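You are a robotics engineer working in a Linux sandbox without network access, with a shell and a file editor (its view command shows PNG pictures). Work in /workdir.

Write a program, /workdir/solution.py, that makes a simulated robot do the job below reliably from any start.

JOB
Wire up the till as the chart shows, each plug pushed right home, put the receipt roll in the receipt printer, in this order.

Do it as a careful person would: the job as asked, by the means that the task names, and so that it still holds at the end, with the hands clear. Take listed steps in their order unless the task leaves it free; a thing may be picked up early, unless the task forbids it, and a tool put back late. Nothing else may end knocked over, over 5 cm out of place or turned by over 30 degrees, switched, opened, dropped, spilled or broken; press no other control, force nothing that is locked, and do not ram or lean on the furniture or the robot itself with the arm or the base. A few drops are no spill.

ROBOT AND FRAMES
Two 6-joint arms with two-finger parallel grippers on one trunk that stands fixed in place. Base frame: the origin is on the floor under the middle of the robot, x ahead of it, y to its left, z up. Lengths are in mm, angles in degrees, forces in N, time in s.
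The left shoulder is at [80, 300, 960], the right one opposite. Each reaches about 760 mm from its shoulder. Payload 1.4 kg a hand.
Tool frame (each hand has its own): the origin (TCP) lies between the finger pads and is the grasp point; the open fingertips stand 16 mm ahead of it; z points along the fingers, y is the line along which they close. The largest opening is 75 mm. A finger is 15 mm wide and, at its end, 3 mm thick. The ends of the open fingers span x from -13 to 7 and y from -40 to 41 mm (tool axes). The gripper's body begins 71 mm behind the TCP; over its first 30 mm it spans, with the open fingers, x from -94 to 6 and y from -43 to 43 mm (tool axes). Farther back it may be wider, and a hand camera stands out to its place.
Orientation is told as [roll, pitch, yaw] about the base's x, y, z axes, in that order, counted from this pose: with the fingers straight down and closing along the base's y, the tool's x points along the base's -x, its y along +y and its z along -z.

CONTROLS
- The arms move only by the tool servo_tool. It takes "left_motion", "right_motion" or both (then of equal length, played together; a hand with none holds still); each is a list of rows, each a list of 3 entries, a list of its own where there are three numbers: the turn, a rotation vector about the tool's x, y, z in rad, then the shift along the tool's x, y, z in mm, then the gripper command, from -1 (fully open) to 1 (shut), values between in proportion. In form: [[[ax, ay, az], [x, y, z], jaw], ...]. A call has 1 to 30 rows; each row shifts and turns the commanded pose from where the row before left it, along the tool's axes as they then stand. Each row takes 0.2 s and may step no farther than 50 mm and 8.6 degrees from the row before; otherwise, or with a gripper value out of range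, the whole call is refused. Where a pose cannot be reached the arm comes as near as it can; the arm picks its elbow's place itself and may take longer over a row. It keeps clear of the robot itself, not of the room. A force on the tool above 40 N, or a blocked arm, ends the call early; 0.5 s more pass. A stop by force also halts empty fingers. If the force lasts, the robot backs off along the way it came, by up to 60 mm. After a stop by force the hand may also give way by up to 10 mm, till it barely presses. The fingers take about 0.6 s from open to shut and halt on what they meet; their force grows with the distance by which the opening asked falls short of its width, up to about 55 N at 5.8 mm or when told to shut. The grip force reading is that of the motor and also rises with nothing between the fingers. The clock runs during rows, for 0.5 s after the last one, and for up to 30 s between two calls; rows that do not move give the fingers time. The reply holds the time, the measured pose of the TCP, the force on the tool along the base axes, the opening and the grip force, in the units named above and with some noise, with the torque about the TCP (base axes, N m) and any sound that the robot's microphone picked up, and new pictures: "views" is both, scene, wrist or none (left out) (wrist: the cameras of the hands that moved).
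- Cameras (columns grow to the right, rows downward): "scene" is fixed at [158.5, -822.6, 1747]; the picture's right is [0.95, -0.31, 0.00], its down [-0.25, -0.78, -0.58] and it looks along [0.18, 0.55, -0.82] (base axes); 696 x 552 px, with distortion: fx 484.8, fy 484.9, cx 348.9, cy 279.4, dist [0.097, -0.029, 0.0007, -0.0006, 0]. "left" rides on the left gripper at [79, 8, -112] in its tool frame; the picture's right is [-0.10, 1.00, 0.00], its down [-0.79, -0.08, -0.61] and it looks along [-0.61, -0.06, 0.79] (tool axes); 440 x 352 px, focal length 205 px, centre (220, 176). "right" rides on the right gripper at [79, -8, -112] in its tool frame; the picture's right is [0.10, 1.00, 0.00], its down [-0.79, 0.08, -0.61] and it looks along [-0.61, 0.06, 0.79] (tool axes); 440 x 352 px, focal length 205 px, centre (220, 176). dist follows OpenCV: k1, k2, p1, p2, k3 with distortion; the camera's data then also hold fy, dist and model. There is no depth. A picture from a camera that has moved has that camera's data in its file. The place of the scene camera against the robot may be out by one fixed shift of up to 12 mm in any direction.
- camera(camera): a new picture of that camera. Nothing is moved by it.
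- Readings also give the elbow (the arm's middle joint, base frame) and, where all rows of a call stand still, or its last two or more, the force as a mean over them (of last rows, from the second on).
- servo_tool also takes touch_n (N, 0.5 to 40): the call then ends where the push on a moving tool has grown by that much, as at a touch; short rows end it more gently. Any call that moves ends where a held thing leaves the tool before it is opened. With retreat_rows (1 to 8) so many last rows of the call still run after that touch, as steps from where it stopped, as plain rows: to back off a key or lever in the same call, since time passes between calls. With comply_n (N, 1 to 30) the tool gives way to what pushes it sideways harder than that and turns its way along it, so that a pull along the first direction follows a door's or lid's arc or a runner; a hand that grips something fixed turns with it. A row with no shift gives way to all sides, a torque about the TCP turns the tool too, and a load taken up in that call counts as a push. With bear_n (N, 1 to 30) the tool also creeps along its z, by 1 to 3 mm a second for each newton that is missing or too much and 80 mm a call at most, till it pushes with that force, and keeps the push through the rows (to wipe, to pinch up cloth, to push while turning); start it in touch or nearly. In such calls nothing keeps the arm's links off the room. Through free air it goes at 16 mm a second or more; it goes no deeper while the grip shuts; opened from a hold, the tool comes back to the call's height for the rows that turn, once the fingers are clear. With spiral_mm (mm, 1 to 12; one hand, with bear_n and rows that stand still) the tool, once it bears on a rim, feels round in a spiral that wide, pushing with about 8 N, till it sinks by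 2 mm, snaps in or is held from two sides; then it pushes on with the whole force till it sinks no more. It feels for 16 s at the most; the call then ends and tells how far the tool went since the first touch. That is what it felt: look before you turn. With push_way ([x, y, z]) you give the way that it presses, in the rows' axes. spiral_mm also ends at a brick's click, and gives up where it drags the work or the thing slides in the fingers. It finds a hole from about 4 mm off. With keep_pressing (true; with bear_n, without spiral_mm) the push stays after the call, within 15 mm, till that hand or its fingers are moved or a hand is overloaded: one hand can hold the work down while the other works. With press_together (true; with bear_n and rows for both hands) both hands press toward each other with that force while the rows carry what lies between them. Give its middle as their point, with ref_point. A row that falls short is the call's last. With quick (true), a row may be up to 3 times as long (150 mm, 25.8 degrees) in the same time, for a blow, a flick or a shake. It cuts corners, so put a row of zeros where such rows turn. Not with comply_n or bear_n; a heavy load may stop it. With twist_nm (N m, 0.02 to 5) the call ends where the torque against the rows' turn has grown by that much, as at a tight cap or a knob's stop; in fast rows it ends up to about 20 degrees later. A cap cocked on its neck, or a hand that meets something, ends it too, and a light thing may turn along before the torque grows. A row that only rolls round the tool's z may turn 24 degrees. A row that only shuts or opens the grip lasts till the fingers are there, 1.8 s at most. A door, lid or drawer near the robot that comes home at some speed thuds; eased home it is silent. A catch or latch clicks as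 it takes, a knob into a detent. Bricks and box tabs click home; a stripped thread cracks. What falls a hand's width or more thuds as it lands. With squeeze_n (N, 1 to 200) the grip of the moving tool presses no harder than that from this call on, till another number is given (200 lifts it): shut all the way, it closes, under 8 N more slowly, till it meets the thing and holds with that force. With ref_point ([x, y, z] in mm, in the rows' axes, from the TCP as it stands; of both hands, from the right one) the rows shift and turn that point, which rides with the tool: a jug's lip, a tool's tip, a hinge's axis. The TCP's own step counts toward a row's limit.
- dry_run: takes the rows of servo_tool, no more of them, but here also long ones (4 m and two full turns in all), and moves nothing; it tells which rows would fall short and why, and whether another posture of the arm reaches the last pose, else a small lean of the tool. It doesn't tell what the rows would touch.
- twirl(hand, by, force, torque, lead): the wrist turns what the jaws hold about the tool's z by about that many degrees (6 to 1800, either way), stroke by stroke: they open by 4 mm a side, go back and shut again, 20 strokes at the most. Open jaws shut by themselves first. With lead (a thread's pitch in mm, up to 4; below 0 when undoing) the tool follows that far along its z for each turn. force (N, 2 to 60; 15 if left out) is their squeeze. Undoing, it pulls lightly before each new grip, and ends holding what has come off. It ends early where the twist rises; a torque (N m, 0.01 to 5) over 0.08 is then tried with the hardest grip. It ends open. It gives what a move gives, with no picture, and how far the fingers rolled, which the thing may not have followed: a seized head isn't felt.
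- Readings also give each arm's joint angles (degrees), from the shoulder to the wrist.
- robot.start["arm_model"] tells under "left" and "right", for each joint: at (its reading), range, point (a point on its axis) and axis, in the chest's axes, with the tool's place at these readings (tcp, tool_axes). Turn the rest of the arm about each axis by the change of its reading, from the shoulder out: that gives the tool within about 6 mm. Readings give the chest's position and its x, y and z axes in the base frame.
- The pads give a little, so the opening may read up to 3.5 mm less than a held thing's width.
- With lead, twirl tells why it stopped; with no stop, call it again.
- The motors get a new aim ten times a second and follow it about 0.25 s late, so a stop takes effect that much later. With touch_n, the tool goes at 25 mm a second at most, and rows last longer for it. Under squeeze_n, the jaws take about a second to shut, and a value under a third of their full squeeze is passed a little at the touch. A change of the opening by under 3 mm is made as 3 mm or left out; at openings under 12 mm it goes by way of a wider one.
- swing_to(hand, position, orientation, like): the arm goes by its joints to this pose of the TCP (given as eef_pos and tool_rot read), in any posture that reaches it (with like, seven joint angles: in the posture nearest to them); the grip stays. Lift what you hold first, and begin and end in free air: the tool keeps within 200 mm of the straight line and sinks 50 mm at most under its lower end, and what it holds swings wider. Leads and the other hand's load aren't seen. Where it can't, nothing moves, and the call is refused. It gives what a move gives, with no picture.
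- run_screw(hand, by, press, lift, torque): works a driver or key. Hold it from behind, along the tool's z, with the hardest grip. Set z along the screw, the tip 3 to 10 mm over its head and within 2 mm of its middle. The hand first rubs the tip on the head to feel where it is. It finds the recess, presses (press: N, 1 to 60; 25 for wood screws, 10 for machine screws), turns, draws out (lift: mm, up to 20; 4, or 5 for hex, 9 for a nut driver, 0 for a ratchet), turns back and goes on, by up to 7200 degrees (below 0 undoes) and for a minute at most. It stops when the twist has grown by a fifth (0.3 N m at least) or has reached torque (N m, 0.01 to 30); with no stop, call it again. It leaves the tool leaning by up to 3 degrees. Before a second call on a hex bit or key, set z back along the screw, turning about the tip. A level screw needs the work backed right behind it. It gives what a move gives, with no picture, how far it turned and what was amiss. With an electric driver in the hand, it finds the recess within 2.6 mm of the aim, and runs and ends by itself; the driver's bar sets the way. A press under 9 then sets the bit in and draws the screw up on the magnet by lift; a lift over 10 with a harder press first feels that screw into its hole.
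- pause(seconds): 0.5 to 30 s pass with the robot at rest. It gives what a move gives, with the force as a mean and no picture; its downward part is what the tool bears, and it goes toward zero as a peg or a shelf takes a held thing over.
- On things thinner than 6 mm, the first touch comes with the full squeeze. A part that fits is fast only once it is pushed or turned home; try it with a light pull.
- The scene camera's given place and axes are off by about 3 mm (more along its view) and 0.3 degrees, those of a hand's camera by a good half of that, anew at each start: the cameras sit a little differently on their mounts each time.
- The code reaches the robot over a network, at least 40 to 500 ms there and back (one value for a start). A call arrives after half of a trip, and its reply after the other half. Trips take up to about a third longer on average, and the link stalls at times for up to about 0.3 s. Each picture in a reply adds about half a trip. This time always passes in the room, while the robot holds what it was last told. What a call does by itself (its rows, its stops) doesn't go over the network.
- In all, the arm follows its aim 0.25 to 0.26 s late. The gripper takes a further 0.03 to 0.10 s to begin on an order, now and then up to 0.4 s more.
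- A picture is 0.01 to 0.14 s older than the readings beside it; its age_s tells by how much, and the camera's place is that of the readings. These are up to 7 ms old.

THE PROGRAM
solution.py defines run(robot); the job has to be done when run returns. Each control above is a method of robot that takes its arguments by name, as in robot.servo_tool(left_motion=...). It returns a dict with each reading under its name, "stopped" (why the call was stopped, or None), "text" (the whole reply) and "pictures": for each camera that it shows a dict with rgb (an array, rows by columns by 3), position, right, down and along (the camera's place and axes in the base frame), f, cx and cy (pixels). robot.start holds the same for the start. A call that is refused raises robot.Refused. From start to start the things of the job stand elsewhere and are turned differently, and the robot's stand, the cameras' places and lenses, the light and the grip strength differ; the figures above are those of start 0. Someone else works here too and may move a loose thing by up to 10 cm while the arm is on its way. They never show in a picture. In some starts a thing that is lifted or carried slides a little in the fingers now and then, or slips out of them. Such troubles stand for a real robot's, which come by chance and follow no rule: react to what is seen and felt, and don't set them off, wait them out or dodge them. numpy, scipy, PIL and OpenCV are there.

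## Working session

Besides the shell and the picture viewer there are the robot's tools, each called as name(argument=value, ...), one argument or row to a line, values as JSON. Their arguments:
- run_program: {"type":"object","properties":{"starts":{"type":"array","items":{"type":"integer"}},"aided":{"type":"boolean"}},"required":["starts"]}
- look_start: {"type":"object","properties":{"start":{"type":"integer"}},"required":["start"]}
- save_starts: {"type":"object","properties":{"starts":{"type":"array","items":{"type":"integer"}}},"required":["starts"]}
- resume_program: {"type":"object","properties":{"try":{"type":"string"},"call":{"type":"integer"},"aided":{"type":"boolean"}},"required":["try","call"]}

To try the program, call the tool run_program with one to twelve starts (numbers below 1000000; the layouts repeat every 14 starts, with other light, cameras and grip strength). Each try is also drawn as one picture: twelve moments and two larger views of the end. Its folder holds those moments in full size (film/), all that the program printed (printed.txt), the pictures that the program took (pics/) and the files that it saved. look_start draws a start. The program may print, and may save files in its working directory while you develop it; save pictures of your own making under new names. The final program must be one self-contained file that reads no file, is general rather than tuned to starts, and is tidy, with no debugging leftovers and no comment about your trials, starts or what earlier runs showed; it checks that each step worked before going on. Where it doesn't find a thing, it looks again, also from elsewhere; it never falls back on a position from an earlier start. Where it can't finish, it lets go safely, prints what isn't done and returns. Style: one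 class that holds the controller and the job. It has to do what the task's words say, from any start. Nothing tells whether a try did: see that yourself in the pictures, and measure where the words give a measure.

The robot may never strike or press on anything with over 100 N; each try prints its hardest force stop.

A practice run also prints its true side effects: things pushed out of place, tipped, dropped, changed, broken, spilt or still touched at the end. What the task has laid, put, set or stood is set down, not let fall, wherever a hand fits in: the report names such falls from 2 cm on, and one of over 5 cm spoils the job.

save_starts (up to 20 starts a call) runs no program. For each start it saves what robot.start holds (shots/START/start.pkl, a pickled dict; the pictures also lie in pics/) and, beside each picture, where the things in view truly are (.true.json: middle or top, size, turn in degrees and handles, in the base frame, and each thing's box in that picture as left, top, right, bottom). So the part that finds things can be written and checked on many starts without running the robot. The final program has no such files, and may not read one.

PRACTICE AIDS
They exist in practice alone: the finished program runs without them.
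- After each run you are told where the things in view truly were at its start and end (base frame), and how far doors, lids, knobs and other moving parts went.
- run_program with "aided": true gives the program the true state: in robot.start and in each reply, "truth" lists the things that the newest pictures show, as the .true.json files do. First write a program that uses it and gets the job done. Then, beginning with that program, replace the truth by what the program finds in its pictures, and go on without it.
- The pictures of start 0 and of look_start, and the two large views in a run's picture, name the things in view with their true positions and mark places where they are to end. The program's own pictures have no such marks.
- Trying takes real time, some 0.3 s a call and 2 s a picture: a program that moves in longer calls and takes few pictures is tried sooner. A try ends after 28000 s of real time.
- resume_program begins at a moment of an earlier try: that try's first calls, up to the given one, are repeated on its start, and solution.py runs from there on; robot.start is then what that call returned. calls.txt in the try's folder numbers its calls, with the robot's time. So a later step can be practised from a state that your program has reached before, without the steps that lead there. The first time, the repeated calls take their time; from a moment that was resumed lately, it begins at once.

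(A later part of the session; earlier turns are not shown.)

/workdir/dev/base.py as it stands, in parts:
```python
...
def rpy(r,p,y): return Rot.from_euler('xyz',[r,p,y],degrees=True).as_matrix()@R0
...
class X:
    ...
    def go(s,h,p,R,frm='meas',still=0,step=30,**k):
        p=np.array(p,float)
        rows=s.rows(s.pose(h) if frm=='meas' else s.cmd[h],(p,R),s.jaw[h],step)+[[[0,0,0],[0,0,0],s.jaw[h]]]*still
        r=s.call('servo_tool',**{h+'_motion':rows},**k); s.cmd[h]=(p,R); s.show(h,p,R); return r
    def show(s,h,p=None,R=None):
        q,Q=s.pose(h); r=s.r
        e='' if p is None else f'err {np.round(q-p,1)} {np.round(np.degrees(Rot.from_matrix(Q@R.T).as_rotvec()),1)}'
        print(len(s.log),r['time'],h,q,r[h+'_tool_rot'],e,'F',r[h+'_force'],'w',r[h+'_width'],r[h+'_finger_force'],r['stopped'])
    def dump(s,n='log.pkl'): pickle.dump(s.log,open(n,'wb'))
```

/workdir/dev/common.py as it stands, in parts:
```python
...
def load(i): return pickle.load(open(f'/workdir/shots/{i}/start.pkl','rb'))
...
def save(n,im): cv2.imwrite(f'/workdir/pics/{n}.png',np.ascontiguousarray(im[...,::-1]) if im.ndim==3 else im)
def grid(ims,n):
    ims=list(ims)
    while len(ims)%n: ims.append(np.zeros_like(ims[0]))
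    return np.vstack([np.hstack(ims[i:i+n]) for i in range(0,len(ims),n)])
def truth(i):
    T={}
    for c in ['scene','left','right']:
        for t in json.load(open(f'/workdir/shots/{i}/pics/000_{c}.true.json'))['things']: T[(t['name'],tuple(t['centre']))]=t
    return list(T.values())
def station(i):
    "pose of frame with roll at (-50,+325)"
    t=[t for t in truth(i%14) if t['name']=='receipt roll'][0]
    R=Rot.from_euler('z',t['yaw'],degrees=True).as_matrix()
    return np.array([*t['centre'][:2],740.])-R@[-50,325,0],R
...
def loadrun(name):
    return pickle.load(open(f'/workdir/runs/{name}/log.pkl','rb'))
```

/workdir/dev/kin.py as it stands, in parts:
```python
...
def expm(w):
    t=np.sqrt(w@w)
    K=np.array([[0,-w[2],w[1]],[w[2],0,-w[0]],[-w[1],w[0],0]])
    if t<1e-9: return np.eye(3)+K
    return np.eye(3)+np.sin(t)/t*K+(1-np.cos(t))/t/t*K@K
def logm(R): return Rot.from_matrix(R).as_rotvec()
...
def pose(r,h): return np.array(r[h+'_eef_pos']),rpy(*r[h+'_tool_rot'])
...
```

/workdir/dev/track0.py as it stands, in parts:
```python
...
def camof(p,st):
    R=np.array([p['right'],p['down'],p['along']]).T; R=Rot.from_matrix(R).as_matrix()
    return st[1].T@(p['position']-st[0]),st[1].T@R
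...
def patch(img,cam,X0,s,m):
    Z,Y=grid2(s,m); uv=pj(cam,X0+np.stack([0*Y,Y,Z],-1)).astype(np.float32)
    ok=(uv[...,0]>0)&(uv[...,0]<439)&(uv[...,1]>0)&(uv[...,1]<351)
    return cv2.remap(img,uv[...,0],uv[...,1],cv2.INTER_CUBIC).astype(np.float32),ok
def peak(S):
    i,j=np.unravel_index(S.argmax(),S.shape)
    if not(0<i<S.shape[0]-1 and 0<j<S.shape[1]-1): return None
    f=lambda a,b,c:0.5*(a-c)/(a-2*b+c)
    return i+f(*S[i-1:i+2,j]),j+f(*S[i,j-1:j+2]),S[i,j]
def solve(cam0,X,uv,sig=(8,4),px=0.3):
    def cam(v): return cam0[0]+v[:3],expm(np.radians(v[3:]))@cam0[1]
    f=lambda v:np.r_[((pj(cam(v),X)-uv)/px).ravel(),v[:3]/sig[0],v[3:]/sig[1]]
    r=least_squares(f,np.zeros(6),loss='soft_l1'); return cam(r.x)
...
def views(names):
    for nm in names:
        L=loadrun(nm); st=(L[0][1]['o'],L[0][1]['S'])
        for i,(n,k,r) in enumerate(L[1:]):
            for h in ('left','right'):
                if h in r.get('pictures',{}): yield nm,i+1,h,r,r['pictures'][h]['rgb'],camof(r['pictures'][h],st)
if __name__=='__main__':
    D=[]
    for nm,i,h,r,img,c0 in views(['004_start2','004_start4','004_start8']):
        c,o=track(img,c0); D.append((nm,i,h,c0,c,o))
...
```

View /workdir/pics/z.png

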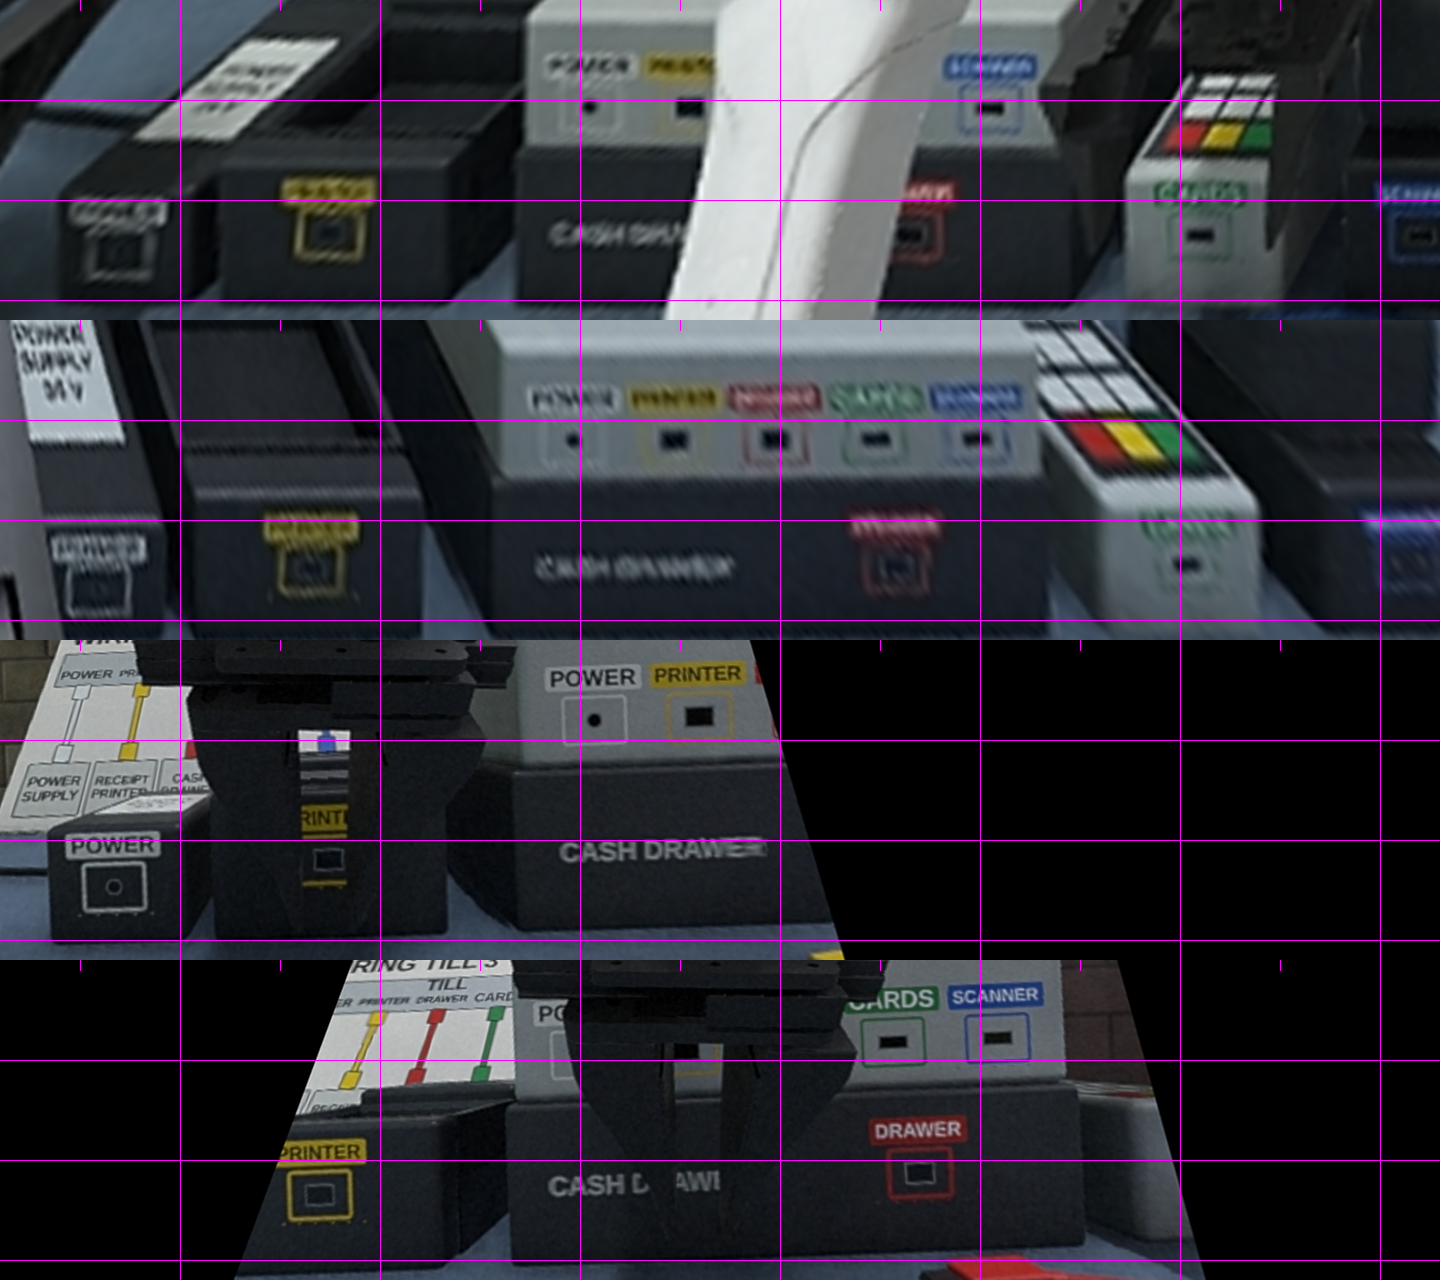

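```bash
cd /workdir/dev; cat > avg.py <<'EOF'
from track0 import *
P,C=pickle.load(open('ba.pkl','rb'))
P[3]=(P[2]+P[4])/2; P[8]=P[7]+[0,-145,0]
V={v[:3]:v for v in views(['004_start2','004_start4','004_start8'])}
ims=[]
for k in range(10):
    A=[]
    for key,c,o in C:
        im,ok=patch(V[key][4],c,P[k],0.2,3)
        if ok.all() and (k in o or (k in(3,8) and im.mean()>60)) and np.linalg.norm(P[k]-c[0])<(280 if k!=8 else 330): A.append(im)
    print(k,len(A))
    a=np.median(A,0); ims.append(np.clip(a*1.5,0,255).astype(np.uint8))
save('z',grid(ims,5))
EOF
python3 avg.py
```

```text
0 1
1 13
2 6
3 7
4 7
5 3
6 8
7 16
8 8
9 6
```

View /workdir/pics/z.png

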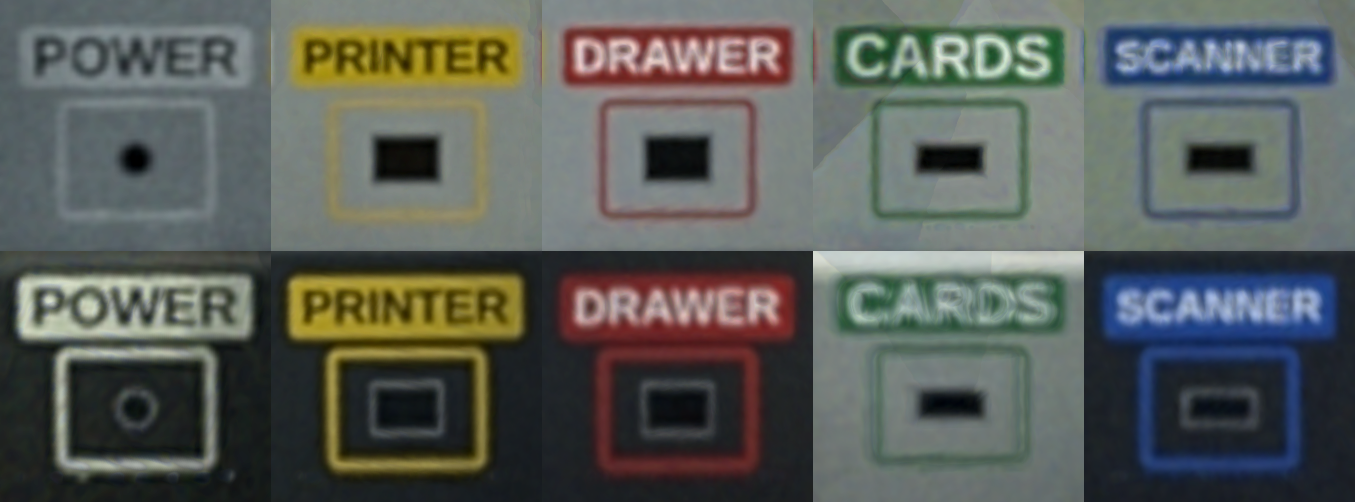

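```bash
cd /workdir/dev; cat > gm.py <<'EOF'
from track0 import *
V=list(views(['004_start2','004_start4','004_start8']))
ims=[]
for op in (1,0):
    A=np.array([v[4] for v in V if v[2]=='left' and v[0].endswith('2') and (v[3]['left_width']>50)==op]).astype(float)
    a=np.clip(np.percentile(A,80,axis=0)*2.2,0,255).astype(np.uint8)[130:,50:420]
    a=cv2.resize(a,None,fx=3.5,fy=3.5,interpolation=cv2.INTER_CUBIC)
    for u in range(60,420,20):
        x=int((u-50+0.5)*3.5); cv2.line(a,(x,0),(x,8),(255,255,0),1); cv2.putText(a,str(u),(x-12,20),0,0.4,(255,255,0))
    for v in range(140,352,20):
        y=int((v-130+0.5)*3.5); cv2.line(a,(0,y),(8,y),(255,255,0),1); cv2.putText(a,str(v),(10,y+4),0,0.4,(255,255,0))
    ims.append(a)
save('z',grid(ims,1))
EOF
python3 gm.py
```

```text
(no output)
```

View /workdir/pics/z.png

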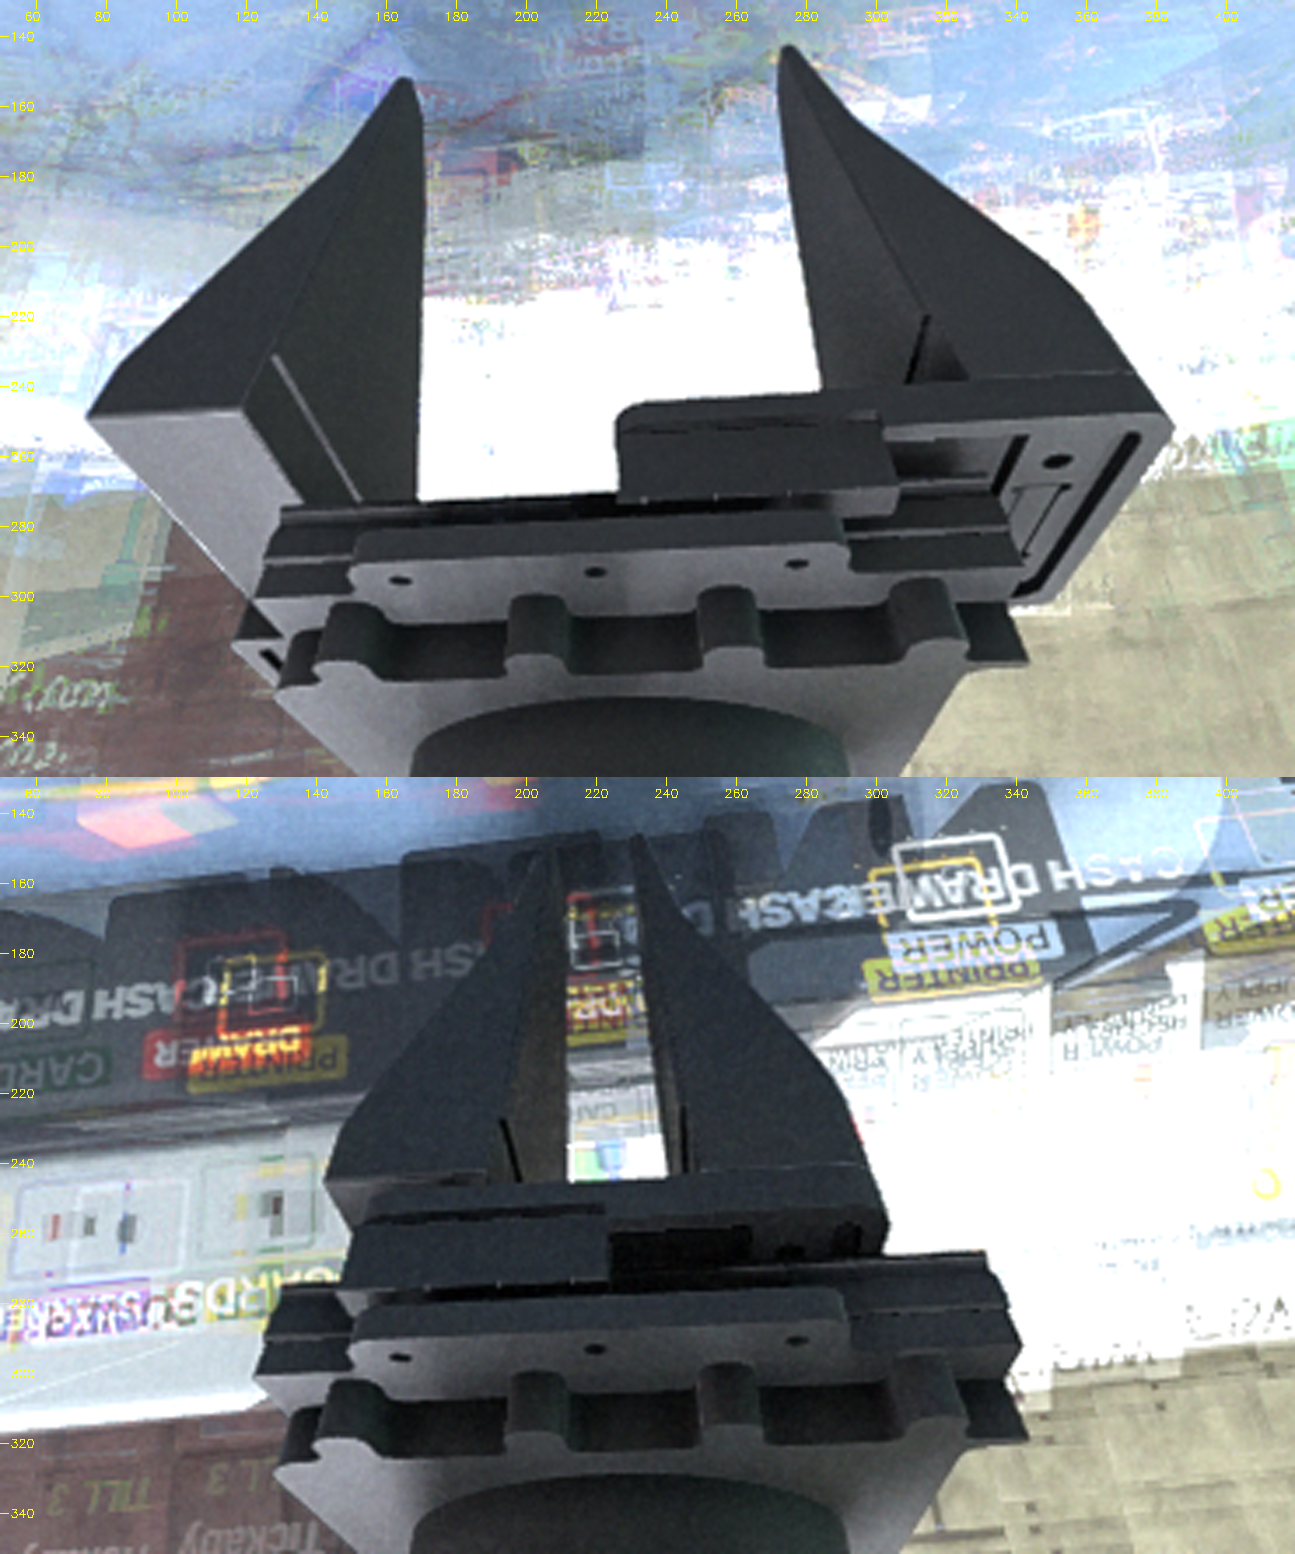

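```bash
cd /workdir/dev; python3 -c "
from track0 import *
for i in (2,4,8,0):
  st=load(i)
  for h in ('left','right'):
    p=st['pictures'][h]; c=camof(p,(np.zeros(3),np.eye(3))); t,R=pose(st,h)
    cp=R.T@(c[0]-t); cR=R.T@c[1]; print(i,h,cp,cR.T.ravel().round(4).tolist() if i==2 else '')
st=load(2); h='left'; c=camof(st['pictures'][h],(np.zeros(3),np.eye(3))); t,R=pose(st,h); cp=R.T@(c[0]-t); cR=R.T@c[1]
def bp(u,v,y):
    d=cR@[(u-220)/205,(v-176)/205,1]; return cp+d*(y-cp[1])/d[1]
for uv in [(165.5,152),(170,162),(171,190),(169,272),(163,155),(150,185),(128,231),(119,247)]: print(uv,bp(*uv,-37.5))
for uv in [(275,142.5),(272,149),(275,180),(284,241),(283,155),(314,218),(326,238)]: print(uv,bp(*uv,37.5))
"

```

```text
2 left [  78.93    7.17 -113.47] [-0.0973, 0.9953, -0.0002, -0.7865, -0.077, -0.6127, -0.6098, -0.0595, 0.7903]
2 right [  79.47   -8.38 -112.74] [0.0964, 0.9953, -0.0007, -0.7876, 0.0759, -0.6115, -0.6086, 0.0595, 0.7913]
4 left [  78.55    8.02 -113.24] 
4 right [  78.11   -7.5  -112.61] 
8 left [  79.64    8.35 -112.63] 
8 right [  78.33   -7.   -112.8 ] 
0 left [  79.5     7.92 -113.26] 
0 right [  79.59   -6.75 -112.83] 
(165.5, 152) [  9.2  -37.5    8.75]
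(170, 162) [ -1.14 -37.5   11.7 ]
(171, 190) [-15.57 -37.5   -3.  ]
(169, 272) [-45.24 -37.5  -47.94]
(163, 155) [ 10.61 -37.5    2.59]
(150, 185) [ 11.15 -37.5  -28.79]
(128, 231) [ 13.04 -37.5  -60.39]
(119, 247) [ 14.29 -37.5  -68.67]
(275, 142.5) [ 9.01 37.5   9.23]
(272, 149) [-0.36 37.5  16.6 ]
(275, 180) [-16.95  37.5    1.12]
(284, 241) [-40.05  37.5  -33.76]
(283, 155) [ 12.23  37.5  -11.71]
(314, 218) [ 14.02  37.5  -60.57]
(326, 238) [ 15.86  37.5  -70.98]
```

```bash
cd /workdir
cd dev; cat > direct.py <<'EOF'
from track0 import camof,pj,views,solve,peak
from common import *; from kin import *
from scipy.special import ndtr
np.set_printoptions(precision=2,suppress=True,linewidth=200)
COL=dict(white=(225,225,220),yellow=(225,185,25),red=(185,40,40),green=(35,130,60),blue=(38,88,195))
LIGHT=(170,175,175); DARK=(42,43,47)
HOLE=dict(white=(6.2,6.2),yellow=(12.8,8.8),red=(12.8,8.8),green=(13,5.4),blue=(13,5.4))
SOCK=[('white',0,0,97,LIGHT),('yellow',0,-50,97,LIGHT),('red',0,-100,97,LIGHT),('green',0,-150,97,LIGHT),('blue',0,-200,97,LIGHT),
('white',0,235,23,DARK),('yellow',0,130,33.5,DARK),('red',0,-160,33.5,DARK),('green',0,-305,33.5,LIGHT),('blue',0,-415,33.5,DARK)]
P=np.array([s[1:4] for s in SOCK],float)
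G=dict(fw=30.,fh=22.6,lw=1.4,Lw=46.,Lh=11.8,Lz=20.7,Tw=41.,Th=7.,ink=0.45,rim=0.8,blur=0.7)
lin=lambda c:(np.array(c,float)/255)**2.2
def mark(k,Y,Z,sy,sz,G=G):
    c,_,_,_,base=SOCK[k]
    rect=lambda w,h,z=0:(ndtr((Y+w/2)/sy)-ndtr((Y-w/2)/sy))*(ndtr((Z-z+h/2)/sz)-ndtr((Z-z-h/2)/sz))
    b,col=lin(base),lin(COL[c]); ink=lin((25,25,25) if c in('white','yellow') else (230,230,230))
    w,h=HOLE[c]
    if c=='white': w,h=0.886*w,0.886*h
    layers=[(rect(G['fw']+G['lw'],G['fh']+G['lw'])-rect(G['fw']-G['lw'],G['fh']-G['lw'])+rect(G['Lw'],G['Lh'],G['Lz']),col-b),
        (rect(G['Tw'],G['Th'],G['Lz']),G['ink']*(ink-col)),(rect(w+2*G['rim'],h+2*G['rim']),lin((105,105,105))-b),(rect(w,h),lin((22,22,22))-lin((105,105,105)))]
    return np.maximum(b+sum(a[...,None]*d for a,d in layers),1e-4)**(1/2.2)
CAMS={'left':(np.array([79,7.8,-113.]),Rot.from_matrix(np.array([[-0.0973,0.9953,0],[-0.787,-0.077,-0.612],[-0.609,-0.0595,0.791]]).T).as_matrix()),
'right':(np.array([79,-7.8,-113.]),Rot.from_matrix(np.array([[0.0973,0.9953,0],[-0.787,0.077,-0.612],[-0.609,0.0595,0.791]]).T).as_matrix())}
FINGER=np.array([(9,0,10),(-1,0,17),(-17,0,1),(-45,0,-40),(-58,0,-70),(14,0,-70),(9,3,10),(-1,3,17),(14,22,-70),(14,22,-55),(-58,22,-70)],float)
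def gmask(h,width):
    m=np.zeros((352,440),np.uint8)
    for s in (1,-1):
        uv=pj(CAMS[h],(FINGER+[0,width/2,0])*[1,s,1]); cv2.fillConvexPoly(m,cv2.convexHull(uv.round().astype(np.int32)),1)
    m[236:,:]=1
    return cv2.dilate(m,np.ones((9,9),np.uint8))>0
V_,U_=np.mgrid[:352,:440]
RAYS=np.stack([(U_-219.5)/205,(V_-175.5)/205,np.ones(U_.shape)],-1)
def pj(cam,X):
    d=(X-cam[0])@cam[1]; z=np.maximum(d[...,2:],1)
    return d[...,:2]/z*205+[219.5,175.5]
def hit(cam,rays,X0):
    d=rays@cam[1].T; t=(X0[0]-cam[0][0])/np.maximum(d[...,0],1e-6); return cam[0]+d*t[...,None]-X0,d,t
def footprint(cam,X0):
    J=np.array([pj(cam,X0+e)-pj(cam,X0) for e in np.eye(3)[1:]]).T
    return np.linalg.norm(np.linalg.inv(J),axis=1)
def coarse(img,free,cam,m,P=P):
    out={}
    for k in range(10):
        if ((P[k]-cam[0])@cam[1])[2]<50: continue
        s=footprint(cam,P[k])
        if s.max()>3.5: continue
        Z,Y=np.meshgrid(np.arange(28+m,-16-m,-1.),np.arange(24+m,-25-m,-1.),indexing='ij')
        uv=pj(cam,P[k]+np.stack([0*Y,Y,Z],-1)).astype(np.float32)
        ok=cv2.remap(free.astype(np.float32),uv[...,0],uv[...,1],cv2.INTER_NEAREST)
        if ok.mean()<0.2: continue
        im=cv2.GaussianBlur(cv2.remap(img,uv[...,0],uv[...,1],cv2.INTER_LINEAR).astype(np.float32),(0,0),1.2)
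        T=cv2.GaussianBlur(mark(k,Y[m:-m,m:-m],Z[m:-m,m:-m],*(0.7*s)).astype(np.float32),(0,0),1.2)
        S=cv2.matchTemplate(im,T,cv2.TM_CCOEFF_NORMED); S[cv2.matchTemplate(ok,np.ones(T.shape[:2],np.float32),cv2.TM_CCORR)<0.85*T[...,0].size]=0
        r=peak(S)
        if r is not None and r[2]>0.72: out[k]=(pj(cam,P[k]+[0,m-r[1],m-r[0]]),r[2])
    return out
def terms(img,free,cam,k,blur,P=P,G=G,extra=False):
    if ((P[k]-cam[0])@cam[1])[2]<50: return None
    s=footprint(cam,P[k])
    if s.max()>3: return None
    uv=pj(cam,P[k]+np.array([(0,y,z) for y in(-25,25) for z in(-15,29)])); a=np.maximum(uv.min(0).astype(int),0); b=uv.max(0).astype(int)+2
    if (b<=a).any(): return None
    w=np.s_[a[1]:b[1],a[0]:b[0]]
    X,d,t=hit(cam,RAYS[w],P[k]); Y,Z=X[...,1],X[...,2]
    sel=(((abs(Y)<19)&(Z>-14.5)&(Z<15))|((abs(Y)<24.5)&(Z>=12)&(Z<28.5)))
    full=1850/abs(s[0]*s[1]); sel&=free[w]
    if sel.sum()<0.25*full: return None
    X,d,t,I=X[sel],d[sel],t[sel],img[w][sel]; Y,Z=X[:,1],X[:,2]; s=s*blur
    M=mark(k,Y,Z,*s,G); My=(mark(k,Y+.05,Z,*s,G)-M)/.05; Mz=(mark(k,Y,Z+.05,*s,G)-M)/.05
    text=(abs(Y)<G['Tw']/2+.5)&(abs(Z-G['Lz'])<G['Th']/2+1); w0=np.where(text,0.05,1.); W=w0
    for it in range(3):
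        fit=np.empty_like(M); gain=np.empty(3)
        for c in range(3):
            B=np.stack([M[:,c],np.ones(len(M)),M[:,c]*Y/25,M[:,c]*Z/25],1); Bw=B*W[:,None]
            g=np.linalg.solve(Bw.T@B+np.diag([0,.002,0,0])*len(B)+1e-9*np.eye(4),Bw.T@I[:,c]); fit[:,c]=B@g; gain[c]=g[0]
        r=I-fit; e=np.linalg.norm(r,axis=1); sc=max(2.5*np.median(e[~text]) if (~text).any() else 99,6); W=w0/(1+(e/sc)**2)**2
    var=np.sum(W[:,None]*(I-np.average(I,0,W))**2); q=1-np.sum(W[:,None]*r**2)/var
    if extra: return r,W,q,gain
    if q<0.45 or gain.min()<=0: return None
    # motion of the hit point with the camera's shift and turn
    Pr=np.zeros((len(d),2,3)); Pr[:,0,1]=Pr[:,1,2]=1; Pr[:,0,0]=-d[:,1]/d[:,0]; Pr[:,1,0]=-d[:,2]/d[:,0]
    D=d*t[:,None]; Jp=np.concatenate([Pr,np.cross(D[:,None,:],Pr)*np.pi/180],2)
    J=(My*gain)[:,:,None]*Jp[:,None,0]+(Mz*gain)[:,:,None]*Jp[:,None,1]
    J=J.reshape(-1,6); Ww=np.repeat(W,3)/(sc*sc*4)
    return (J*Ww[:,None]).T@J,(J*Ww[:,None]).T@r.ravel(),q
def refine(img,free,cam0,cam,sig=(8,4),P=P,G=G,stages=(2,1.2,0.7,0.7,0.7)):
    Wp=np.diag([sig[0]**-2]*3+[sig[1]**-2]*3); img=img.astype(np.float32)
    for blur in stages:
        im=img if blur<=0.7 else cv2.GaussianBlur(img,(0,0),np.sqrt(blur**2-.49))
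        T={k:t for k in range(10) if (t:=terms(im,free,cam,k,blur,P,G)) is not None}
        if not T: return cam,None,{}
        H=sum(t[0] for t in T.values()); g=sum(t[1] for t in T.values())
        v=np.r_[cam[0]-cam0[0],np.degrees(logm(cam[1]@cam0[1].T))]
        d=np.linalg.solve(H+Wp,g-Wp@v); cam=(cam[0]+d[:3],expm(np.radians(d[3:]))@cam[1])
    return cam,H,T
def track(img,h,width,cam0):
    free=~gmask(h,width); cam=cam0
    import track0; track0.pj=pj
    for m,px in ((24,2),(8,1)):
        o=coarse(img,free,cam,m)
        if not o: return cam,None,{}
        cam=solve(cam0,P[list(o)],np.array([v[0] for v in o.values()]),px=px,sig=(6,3))
    return refine(img,free,cam0,cam)
if __name__=='__main__':
    D=[]
    for nm,i,h,r,img,c0 in views(['004_start2','004_start4','004_start8']):
        c,H,T=track(img,h,r[h+'_width'],c0)
        if H is None: print(nm,i,'none'); continue
        D.append((nm,i,h,c0,c,H,T))
        if nm.endswith('2') and i%2: print(i,h,(c[0]-c0[0]).round(1),np.degrees(logm(c[1]@c0[1].T)).round(1),np.sqrt(np.diag(np.linalg.inv(H))).round(2),{k:round(float(t[2]),2) for k,t in T.items()})
    pickle.dump(D,open('D.pkl','wb'))
EOF
export OMP_NUM_THREADS=1; time python3 direct.py
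```

```text
1 left [ 3.2 -1.7 -7.9] [1.6 0.6 1.1] [1.35 1.2  1.48 0.1  0.44 0.27] {0: 0.84, 5: 0.98, 6: 0.82}
3 left [ 3.4 -0.8 -6.7] [1.6 0.6 0.9] [3.41 8.61 4.26 0.56 1.06 1.76] {5: 0.97}
5 left [ 2.   0.2 -6.3] [1.5 0.8 0.9] [3.82 1.34 4.99 0.13 1.16 0.28] {5: 0.97, 7: 0.65}
7 left [ 4.  -2.4 -7.8] [1.9 0.2 0.7] [1.89 1.58 1.79 0.2  0.53 0.49] {5: 0.98}
9 left [ 3.8  3.5 -7. ] [ 1.4  0.1 -0.6] [3.3  2.18 1.81 0.32 0.62 0.51] {5: 0.96, 6: 0.89}
11 left [ 8.6  1.6 -8.2] [ 2.  -0.   0.9] [0.2  0.21 0.44 0.02 0.12 0.03] {0: 0.94, 2: 0.98, 3: 0.97, 4: 0.95, 5: 0.98, 7: 0.86}
13 left [ 1.9  0.1 -3.1] [1.2 0.7 0.4] [11.05 11.94  9.93  0.44  2.26  2.67] {1: 0.62, 7: 0.55}
15 left [11.8  3.5 -5.5] [ 2.   0.6 -0.3] [1.32 0.76 2.56 0.06 0.6  0.15] {1: 0.97, 2: 0.97, 5: 0.95}
17 left [ 7.7  1.  -6.5] [2.3 0.7 0.3] [0.49 0.73 1.44 0.04 0.43 0.13] {6: 0.92, 7: 0.9}
19 left [ 4.3 -3.7 -7.9] [ 2.8 -0.6  1.3] [7.31 6.15 4.37 0.44 1.28 1.39] {2: 0.97, 7: 0.85}
21 left [ 6.9  2.3 -9.4] [ 2.1 -0.4  0.2] [0.37 0.27 0.98 0.03 0.27 0.06] {0: 0.94, 2: 0.95, 3: 0.95, 4: 0.89, 7: 0.88, 8: 0.85, 9: 0.66}
004_start2 22 none
23 left [  6.3   5.1 -12.3] [ 2.3 -0.3 -0.1] [0.44 0.21 0.73 0.03 0.21 0.04] {1: 0.91, 2: 0.96, 3: 0.95, 5: 0.95, 7: 0.84, 8: 0.83}
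004_start2 25 none
29 right [ 4.5  6.2 -2.1] [-0.1  1.7 -2.4] [0.92 0.65 2.01 0.07 0.58 0.16] {7: 0.88, 8: 0.96, 9: 0.76}
31 right [9.1 8.2 0.6] [-0.8  2.  -1.9] [1.8  1.27 3.04 0.11 0.66 0.2 ] {7: 0.87, 8: 0.97, 9: 0.91}
33 right [ 6.2  6.7 -3.8] [ 0.   0.9 -2.3] [0.23 0.29 0.53 0.03 0.14 0.05] {2: 0.97, 3: 0.97, 7: 0.89, 8: 0.93, 9: 0.93}
35 right [ 3.4  6.  -1.6] [-0.2  1.5 -1.7] [1.22 2.16 1.93 0.22 0.52 0.44] {8: 0.88, 9: 0.93}
004_start2 36 none
37 right [ 7.2  6.8 -3.3] [-0.6  0.5 -2. ] [0.66 0.67 0.98 0.08 0.22 0.12] {1: 0.9, 2: 0.97, 3: 0.98, 7: 0.88, 8: 0.91}
004_start2 39 none
41 right [ 1.2  6.1 -0. ] [-1.6  1.  -2. ] [0.55 0.54 0.59 0.07 0.17 0.09] {0: 0.94, 1: 0.96, 2: 0.96, 3: 0.95, 7: 0.86, 8: 0.95}
004_start2 42 none
43 right [ 5.1  5.1 -3.8] [-0.2  0.2 -1.7] [0.54 0.28 1.06 0.04 0.29 0.07] {2: 0.97, 3: 0.96, 6: 0.47, 7: 0.87, 8: 0.9}
004_start2 44 none
45 right [ 2.   0.1 -3.9] [-0.1 -0.8 -0.2] [8.78 8.01 6.63 0.78 1.7  1.84] {7: 0.88}
004_start2 46 none
47 right [ 1.1  0.3 -2.3] [-1.3  0.7 -1.6] [5.35 5.72 3.97 0.49 1.28 1.41] {7: 0.9}
49 right [ 4.4  8.5 -6.3] [-0.3 -0.2 -1.8] [0.11 0.3  0.5  0.02 0.14 0.06] {3: 0.99, 4: 0.99, 6: 0.94, 7: 0.89}
51 right [ 8.6  6.4 -5.1] [-0.8 -0.5 -1.7] [0.51 0.23 0.64 0.02 0.15 0.03] {0: 0.95, 1: 0.97, 2: 0.96, 5: 0.99, 6: 0.91, 8: 0.93, 9: 0.9}
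004_start4 2 none
004_start4 5 none
004_start4 18 none
004_start4 19 none
004_start4 21 none
004_start4 22 none
004_start4 24 none
004_start4 39 none
004_start4 42 none
004_start4 44 none
004_start4 46 none
004_start8 22 none
004_start8 25 none
004_start8 36 none
004_start8 39 none
004_start8 42 none
004_start8 44 none
004_start8 46 none
004_start8 52 none
real	0m13.545s
user	0m13.080s
sys	0m0.217s
```

```bash
cd /workdir/dev; cat > ba1.py <<'EOF'
import direct
from direct import *
from scipy.optimize import least_squares
V={v[:3]:v for v in views(['004_start2','004_start4','004_start8'])}
D=[d for d in pickle.load(open('D.pkl','rb')) if sum(t[2]>0.75 for t in d[6].values())>=3]
cams=[d[4] for d in D]; P0=P.copy()
imgs=[V[d[:3]][4].astype(np.float32) for d in D]; frees=[~gmask(d[2],V[d[:3]][3][d[2]+'_width']) for d in D]
for it in range(4):
    n=len(D); A=np.zeros((30+6*n,)*2); b=np.zeros(30+6*n); TT=[]
    for i,d in enumerate(D):
        cams[i],H,T=refine(imgs[i],frees[i],d[3],cams[i],sig=(30,10),stages=(0.7,0.7)); TT.append(T)
        T={k:t for k in range(10) if (t:=terms(imgs[i],frees[i],cams[i],k,0.7)) is not None}
        for k,(h,g,q) in T.items():
            if q<0.75: continue
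            ix=np.r_[30+6*i:36+6*i,3*k:3*k+3]; M=np.hstack([np.eye(6),-np.eye(6)[:,:3]])
            A[np.ix_(ix,ix)]+=M.T@h@M; b[ix]+=M.T@g
        A[30+6*i:36+6*i,30+6*i:36+6*i]+=np.diag([1e-3]*3+[1e-2]*3)
    for k,c in [(0,0),(0,1),(0,2),(4,0),(4,1),(4,2),(7,0)]: A[3*k+c,3*k+c]+=1e9
    x=np.linalg.solve(A,b); P+=x[:30].reshape(10,3)
    for i in range(n): v=x[30+6*i:36+6*i]; cams[i]=(cams[i][0]+v[:3],expm(np.radians(v[3:]))@cams[i][1])
    if it in(1,2):
        items=[(i,k) for i in range(n) for k,t in TT[i].items() if t[2]>0.8 and footprint(cams[i],P[k]).max()<1.1]
        keys=['fw','fh','lw','Lw','Lh','Lz','ink','rim']
        def cost(g,bl): return sum(1-terms(imgs[i],frees[i],cams[i],k,bl,P,g,True)[2] for i,k in items)/len(items)
        for key in keys:
            s=0.05 if key=='ink' else 0.15; c=[cost({**G,key:G[key]+e},.7) for e in(-s,0,s)]
            G[key]+=np.clip(s*0.5*(c[0]-c[2])/max(c[0]-2*c[1]+c[2],1e-9),-3*s,3*s)
        print(len(items),{k:round(float(v),2) for k,v in G.items()},[round(cost(G,b),4) for b in(.5,.6,.7,.8,.9)])
print(P)
pickle.dump((P,G,[(d[:3],c,T) for d,c,T in zip(D,cams,TT)]),open('ba.pkl','wb'))
for k in range(10):
    rows=[]
    for i in range(n):
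        if k in TT[i] and TT[i][k][2]>0.8 and footprint(cams[i],P[k]).max()<1.3:
            smp=lambda pts:cv2.remap(imgs[i],*pj(cams[i],P[k]+np.array([pts],float)).astype(np.float32).transpose(2,0,1),cv2.INTER_LINEAR)[0].mean(0)
            rows.append(np.r_[smp([(0,y,z) for y in(-11,11) for z in(-7,0,7)]),smp([(0,y,25.2) for y in range(-20,20,4)]),smp([(0,0,0),(0,1,0),(0,-1,0)]),TT[i][k][2]*100])
    print(k,len(rows),np.median(rows,0).round(0))
EOF
export OMP_NUM_THREADS=1; time python3 ba1.py
```

```text
73 {'fw': 29.74, 'fh': 22.65, 'lw': 1.27, 'Lw': 45.99, 'Lh': 12.05, 'Lz': 20.62, 'Tw': 41.0, 'Th': 7.0, 'ink': 0.3, 'rim': 0.75, 'blur': 0.7} [np.float64(0.0536), np.float64(0.0487), np.float64(0.0488), np.float64(0.0532), np.float64(0.0605)]
75 {'fw': 29.73, 'fh': 22.62, 'lw': 1.25, 'Lw': 45.92, 'Lh': 12.01, 'Lz': 20.59, 'Tw': 41.0, 'Th': 7.0, 'ink': 0.25, 'rim': 0.75, 'blur': 0.7} [np.float64(0.052), np.float64(0.047), np.float64(0.0472), np.float64(0.0516), np.float64(0.0587)]
[[   0.      0.     97.  ]
 [   0.11  -49.88   96.93]
 [   0.07  -99.95   96.99]
 [   0.13 -150.06   96.98]
 [   0.   -200.     97.  ]
 [  -0.42  236.21   23.65]
 [  -0.39  130.7    33.71]
 [  -0.   -160.16   33.57]
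 [  -0.03 -305.8    33.51]
 [   0.09 -416.57   33.41]]
0 15 [ 78.  84.  83. 100. 109. 101.   7.   9.   9.  95.]
1 19 [ 81.  87.  83. 104.  91.  32.   9.   8.   6.  97.]
2 25 [83. 89. 91. 68. 30. 30. 10. 10.  8. 97.]
3 32 [80. 87. 89. 44. 67. 50.  7.  8.  8. 97.]
4 22 [71. 77. 76. 21. 34. 63.  8.  9.  8. 96.]
5 5 [ 21.  25.  29. 117. 122. 118.  13.  16.  20.  98.]
6 4 [ 22.  25.  22. 107.  97.  30.  13.  18.  23.  89.]
7 21 [24. 25. 28. 80. 34. 35. 11. 16. 19. 89.]
8 18 [74. 81. 83. 46. 64. 57. 10. 13. 16. 95.]
9 13 [19. 22. 28. 23. 39. 66.  8. 13. 18. 93.]
real	0m25.987s
user	0m24.935s
sys	0m0.236s
```

```bash
cd /workdir; sed -i 's/^        print(len(s.log)/        print(file=open("dbg.txt","a"),*(len(s.log)/; s/r\[.stopped.\])$/r["stopped"]))/' dev/base.py; tail -4 dev/base.py; cat dev/base.py > solution.py; cat >> solution.py <<'EOF'
def run(robot):
    x=X(robot)
    o=np.array([500,0,740.]); S=np.eye(3)
    def cam(h,c,a,jaw=-1):
        R=rpy(*a); x.jaw[h]=jaw
        x.go(h,o+np.array(c)-R@[79,8 if h=='left' else -8,-113],R,frm='cmd',still=5,views='both' if len(x.log)%3==0 else 'wrist')
    h='left'
    cam(h,[-240,20,70],(0,-10,0))
    cam(h,[-210,20,130],(0,10,0))
    cam(h,[-150,-30,150],(0,15,0))
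    cam(h,[-120,-30,150],(0,15,-60))
    cam(h,[-200,80,130],(0,0,-60))
    cam(h,[-100,130,220],(0,10,0))
    cam(h,[-20,130,260],(0,25,0))
    cam(h,[-170,320,150],(0,5,0))
    cam(h,[-200,320,130],(0,5,30))
    x.go(h,[250,450,900],rpy(0,0,0),frm='cmd')
    h='right'
    cam(h,[-180,-170,140],(0,10,0))
    cam(h,[-160,-130,130],(0,10,0))
    cam(h,[-260,-110,120],(0,0,0))
    cam(h,[-260,-330,170],(0,-20,-20))
    cam(h,[-260,-400,150],(0,-25,20))
    cam(h,[-170,-560,150],(0,-20,50))
    cam(h,[-150,-520,140],(0,5,0))
    x.log.insert(0,('start',dict(o=o,S=S),robot.start))
    x.dump()
EOF
```

```text
        q,Q=s.pose(h); r=s.r
        e='' if p is None else f'err {np.round(q-p,1)} {np.round(np.degrees(Rot.from_matrix(Q@R.T).as_rotvec()),1)}'
        print(file=open("dbg.txt","a"),*(len(s.log),r['time'],h,q,r[h+'_tool_rot'],e,'F',r[h+'_force'],'w',r[h+'_width'],r[h+'_finger_force'],r["stopped"]))
    def dump(s,n='log.pkl'): pickle.dump(s.log,open(n,'wb'))
```

run_program(
  starts=[2],
)

```text
start 2: the program ran to its end; ended at 36 s after 17 calls; force stops 1, the hardest at 40 N; side effects: none; picture: runs/005_start2/film.png
truly, at the start (base frame, mm): white lead middle [327.0, 206.0, 743.0]; white plug middle [347.0, 33.0, 746.0], turned -173.0 degrees; white plug middle [307.0, 378.0, 746.0], turned 7.0 degrees; yellow lead middle [419.0, 111.0, 743.0]; yellow plug middle [445.0, -62.0, 747.0], turned -171.0 degrees; yellow plug middle [393.0, 285.0, 747.0], turned 8.0 degrees; red lead middle [469.0, -342.0, 743.0]; red plug middle [459.0, -167.0, 747.0], turned 3.0 degrees; red plug middle [479.0, -517.0, 747.0], turned -177.0 degrees; green lead middle [313.0, -277.0, 743.0]; green plug middle [310.0, -103.0, 745.0], turned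 1.0 degrees; green plug middle [316.0, -450.0, 745.0], turned -179.0 degrees; blue lead middle [415.0, -340.0, 743.0]; blue plug middle [393.0, -168.0, 745.0], turned 7.0 degrees; blue plug middle [437.0, -512.0, 745.0], turned -173.0 degrees; receipt roll middle [450.0, 325.0, 769.0], turned 0.0 degrees
truly, at the end (base frame, mm): white lead middle [325.0, 210.0, 743.0]; white plug middle [298.0, 49.0, 746.0], turned 153.0 degrees; white plug middle [307.0, 379.0, 746.0], turned 6.0 degrees; yellow lead middle [419.0, 111.0, 743.0]; yellow plug middle [445.0, -62.0, 747.0], turned -171.0 degrees; yellow plug middle [393.0, 285.0, 747.0], turned 8.0 degrees; red lead middle [469.0, -342.0, 743.0]; red plug middle [459.0, -167.0, 747.0], turned 3.0 degrees; red plug middle [479.0, -517.0, 747.0], turned -177.0 degrees; green lead middle [313.0, -277.0, 743.0]; green plug middle [310.0, -103.0, 745.0], turned 1.0 degrees; green plug middle [316.0, -450.0, 745.0], turned -179.0 degrees; blue lead middle [415.0, -340.0, 743.0]; blue plug middle [393.0, -168.0, 745.0], turned 7.0 degrees; blue plug middle [437.0, -512.0, 745.0], turned -173.0 degrees; receipt roll middle [450.0, 325.0, 769.0], turned 0.0 degrees
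```

```bash
cd /workdir/dev; python3 -c "
from common import *
L=loadrun('005_start2')
ims=[]
for n,k,r in L[1:]:
    for c,p in r.get('pictures',{}).items():
        if c!='scene': ims.append(np.clip(p['rgb'][::-1,::-1][90:]*1.4,0,255).astype(np.uint8))
save('z',grid(ims,4))
"
```

```text
(no output)
```

View /workdir/pics/z.png

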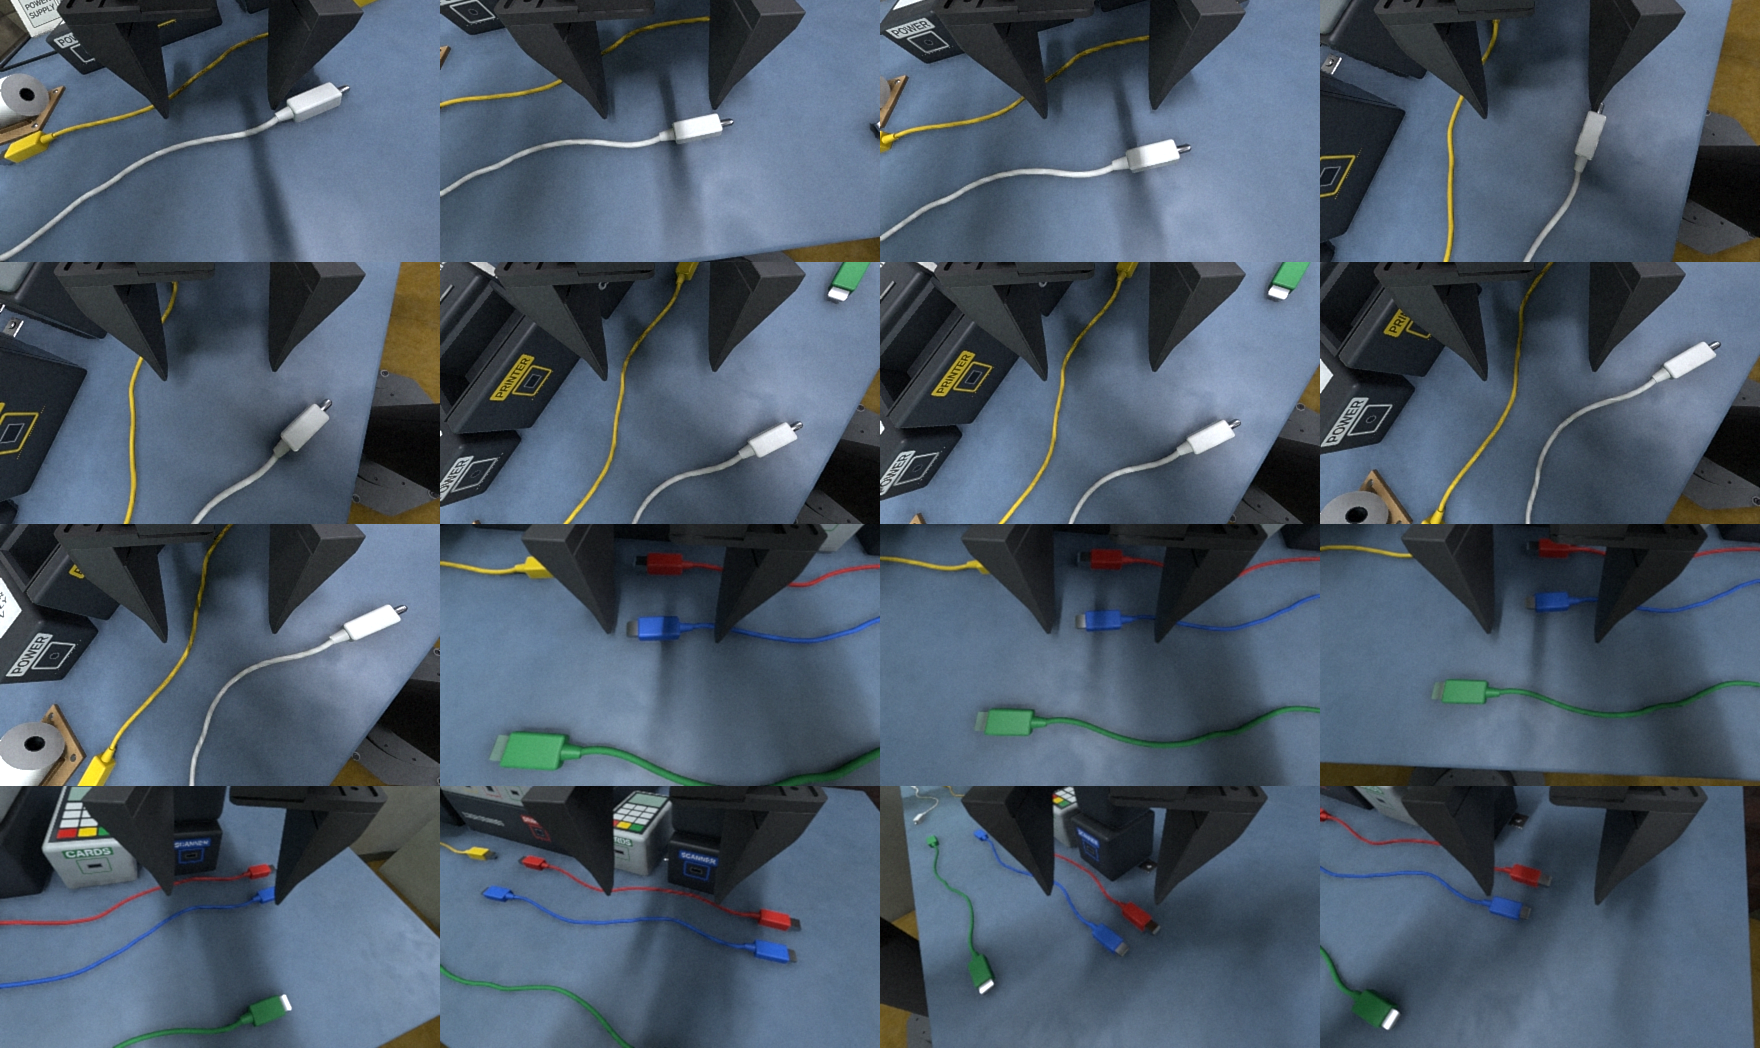

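```bash
cd /workdir/dev; python3 -c "
from common import *
L=loadrun('005_start2')
ims=[]
for n,k,r in L[1:]:
    for c,p in r.get('pictures',{}).items():
        if c!='scene': ims.append(np.clip(p['rgb'][::-1,::-1][90:]*1.6,0,255).astype(np.uint8))
cr=lambda im,u,v:cv2.resize(im[max(v-35,0):max(v-35,0)+70,u-55:u+55],None,fx=4,fy=4,interpolation=cv2.INTER_CUBIC)
out=[cr(ims[0],315,102),cr(ims[9],100,226),cr(ims[9],222,40),cr(ims[9],215,104),cr(ims[13],335,140),cr(ims[15],200,100)]
L=loadrun('003_start2'); ims=[np.clip(p['rgb'][::-1,::-1]*1.6,0,255).astype(np.uint8) for n,k,r in L for c,p in r.get('pictures',{}).items() if c!='scene']
out+=[cr(ims[2],245,315),cr(ims[2],362,280),cr(ims[-1],300,270),cr(ims[-1],170,275),cr(ims[6],80,245),cr(ims[6],165,315)]
save('z',grid(out,3))
"
```

```text
(no output)
```

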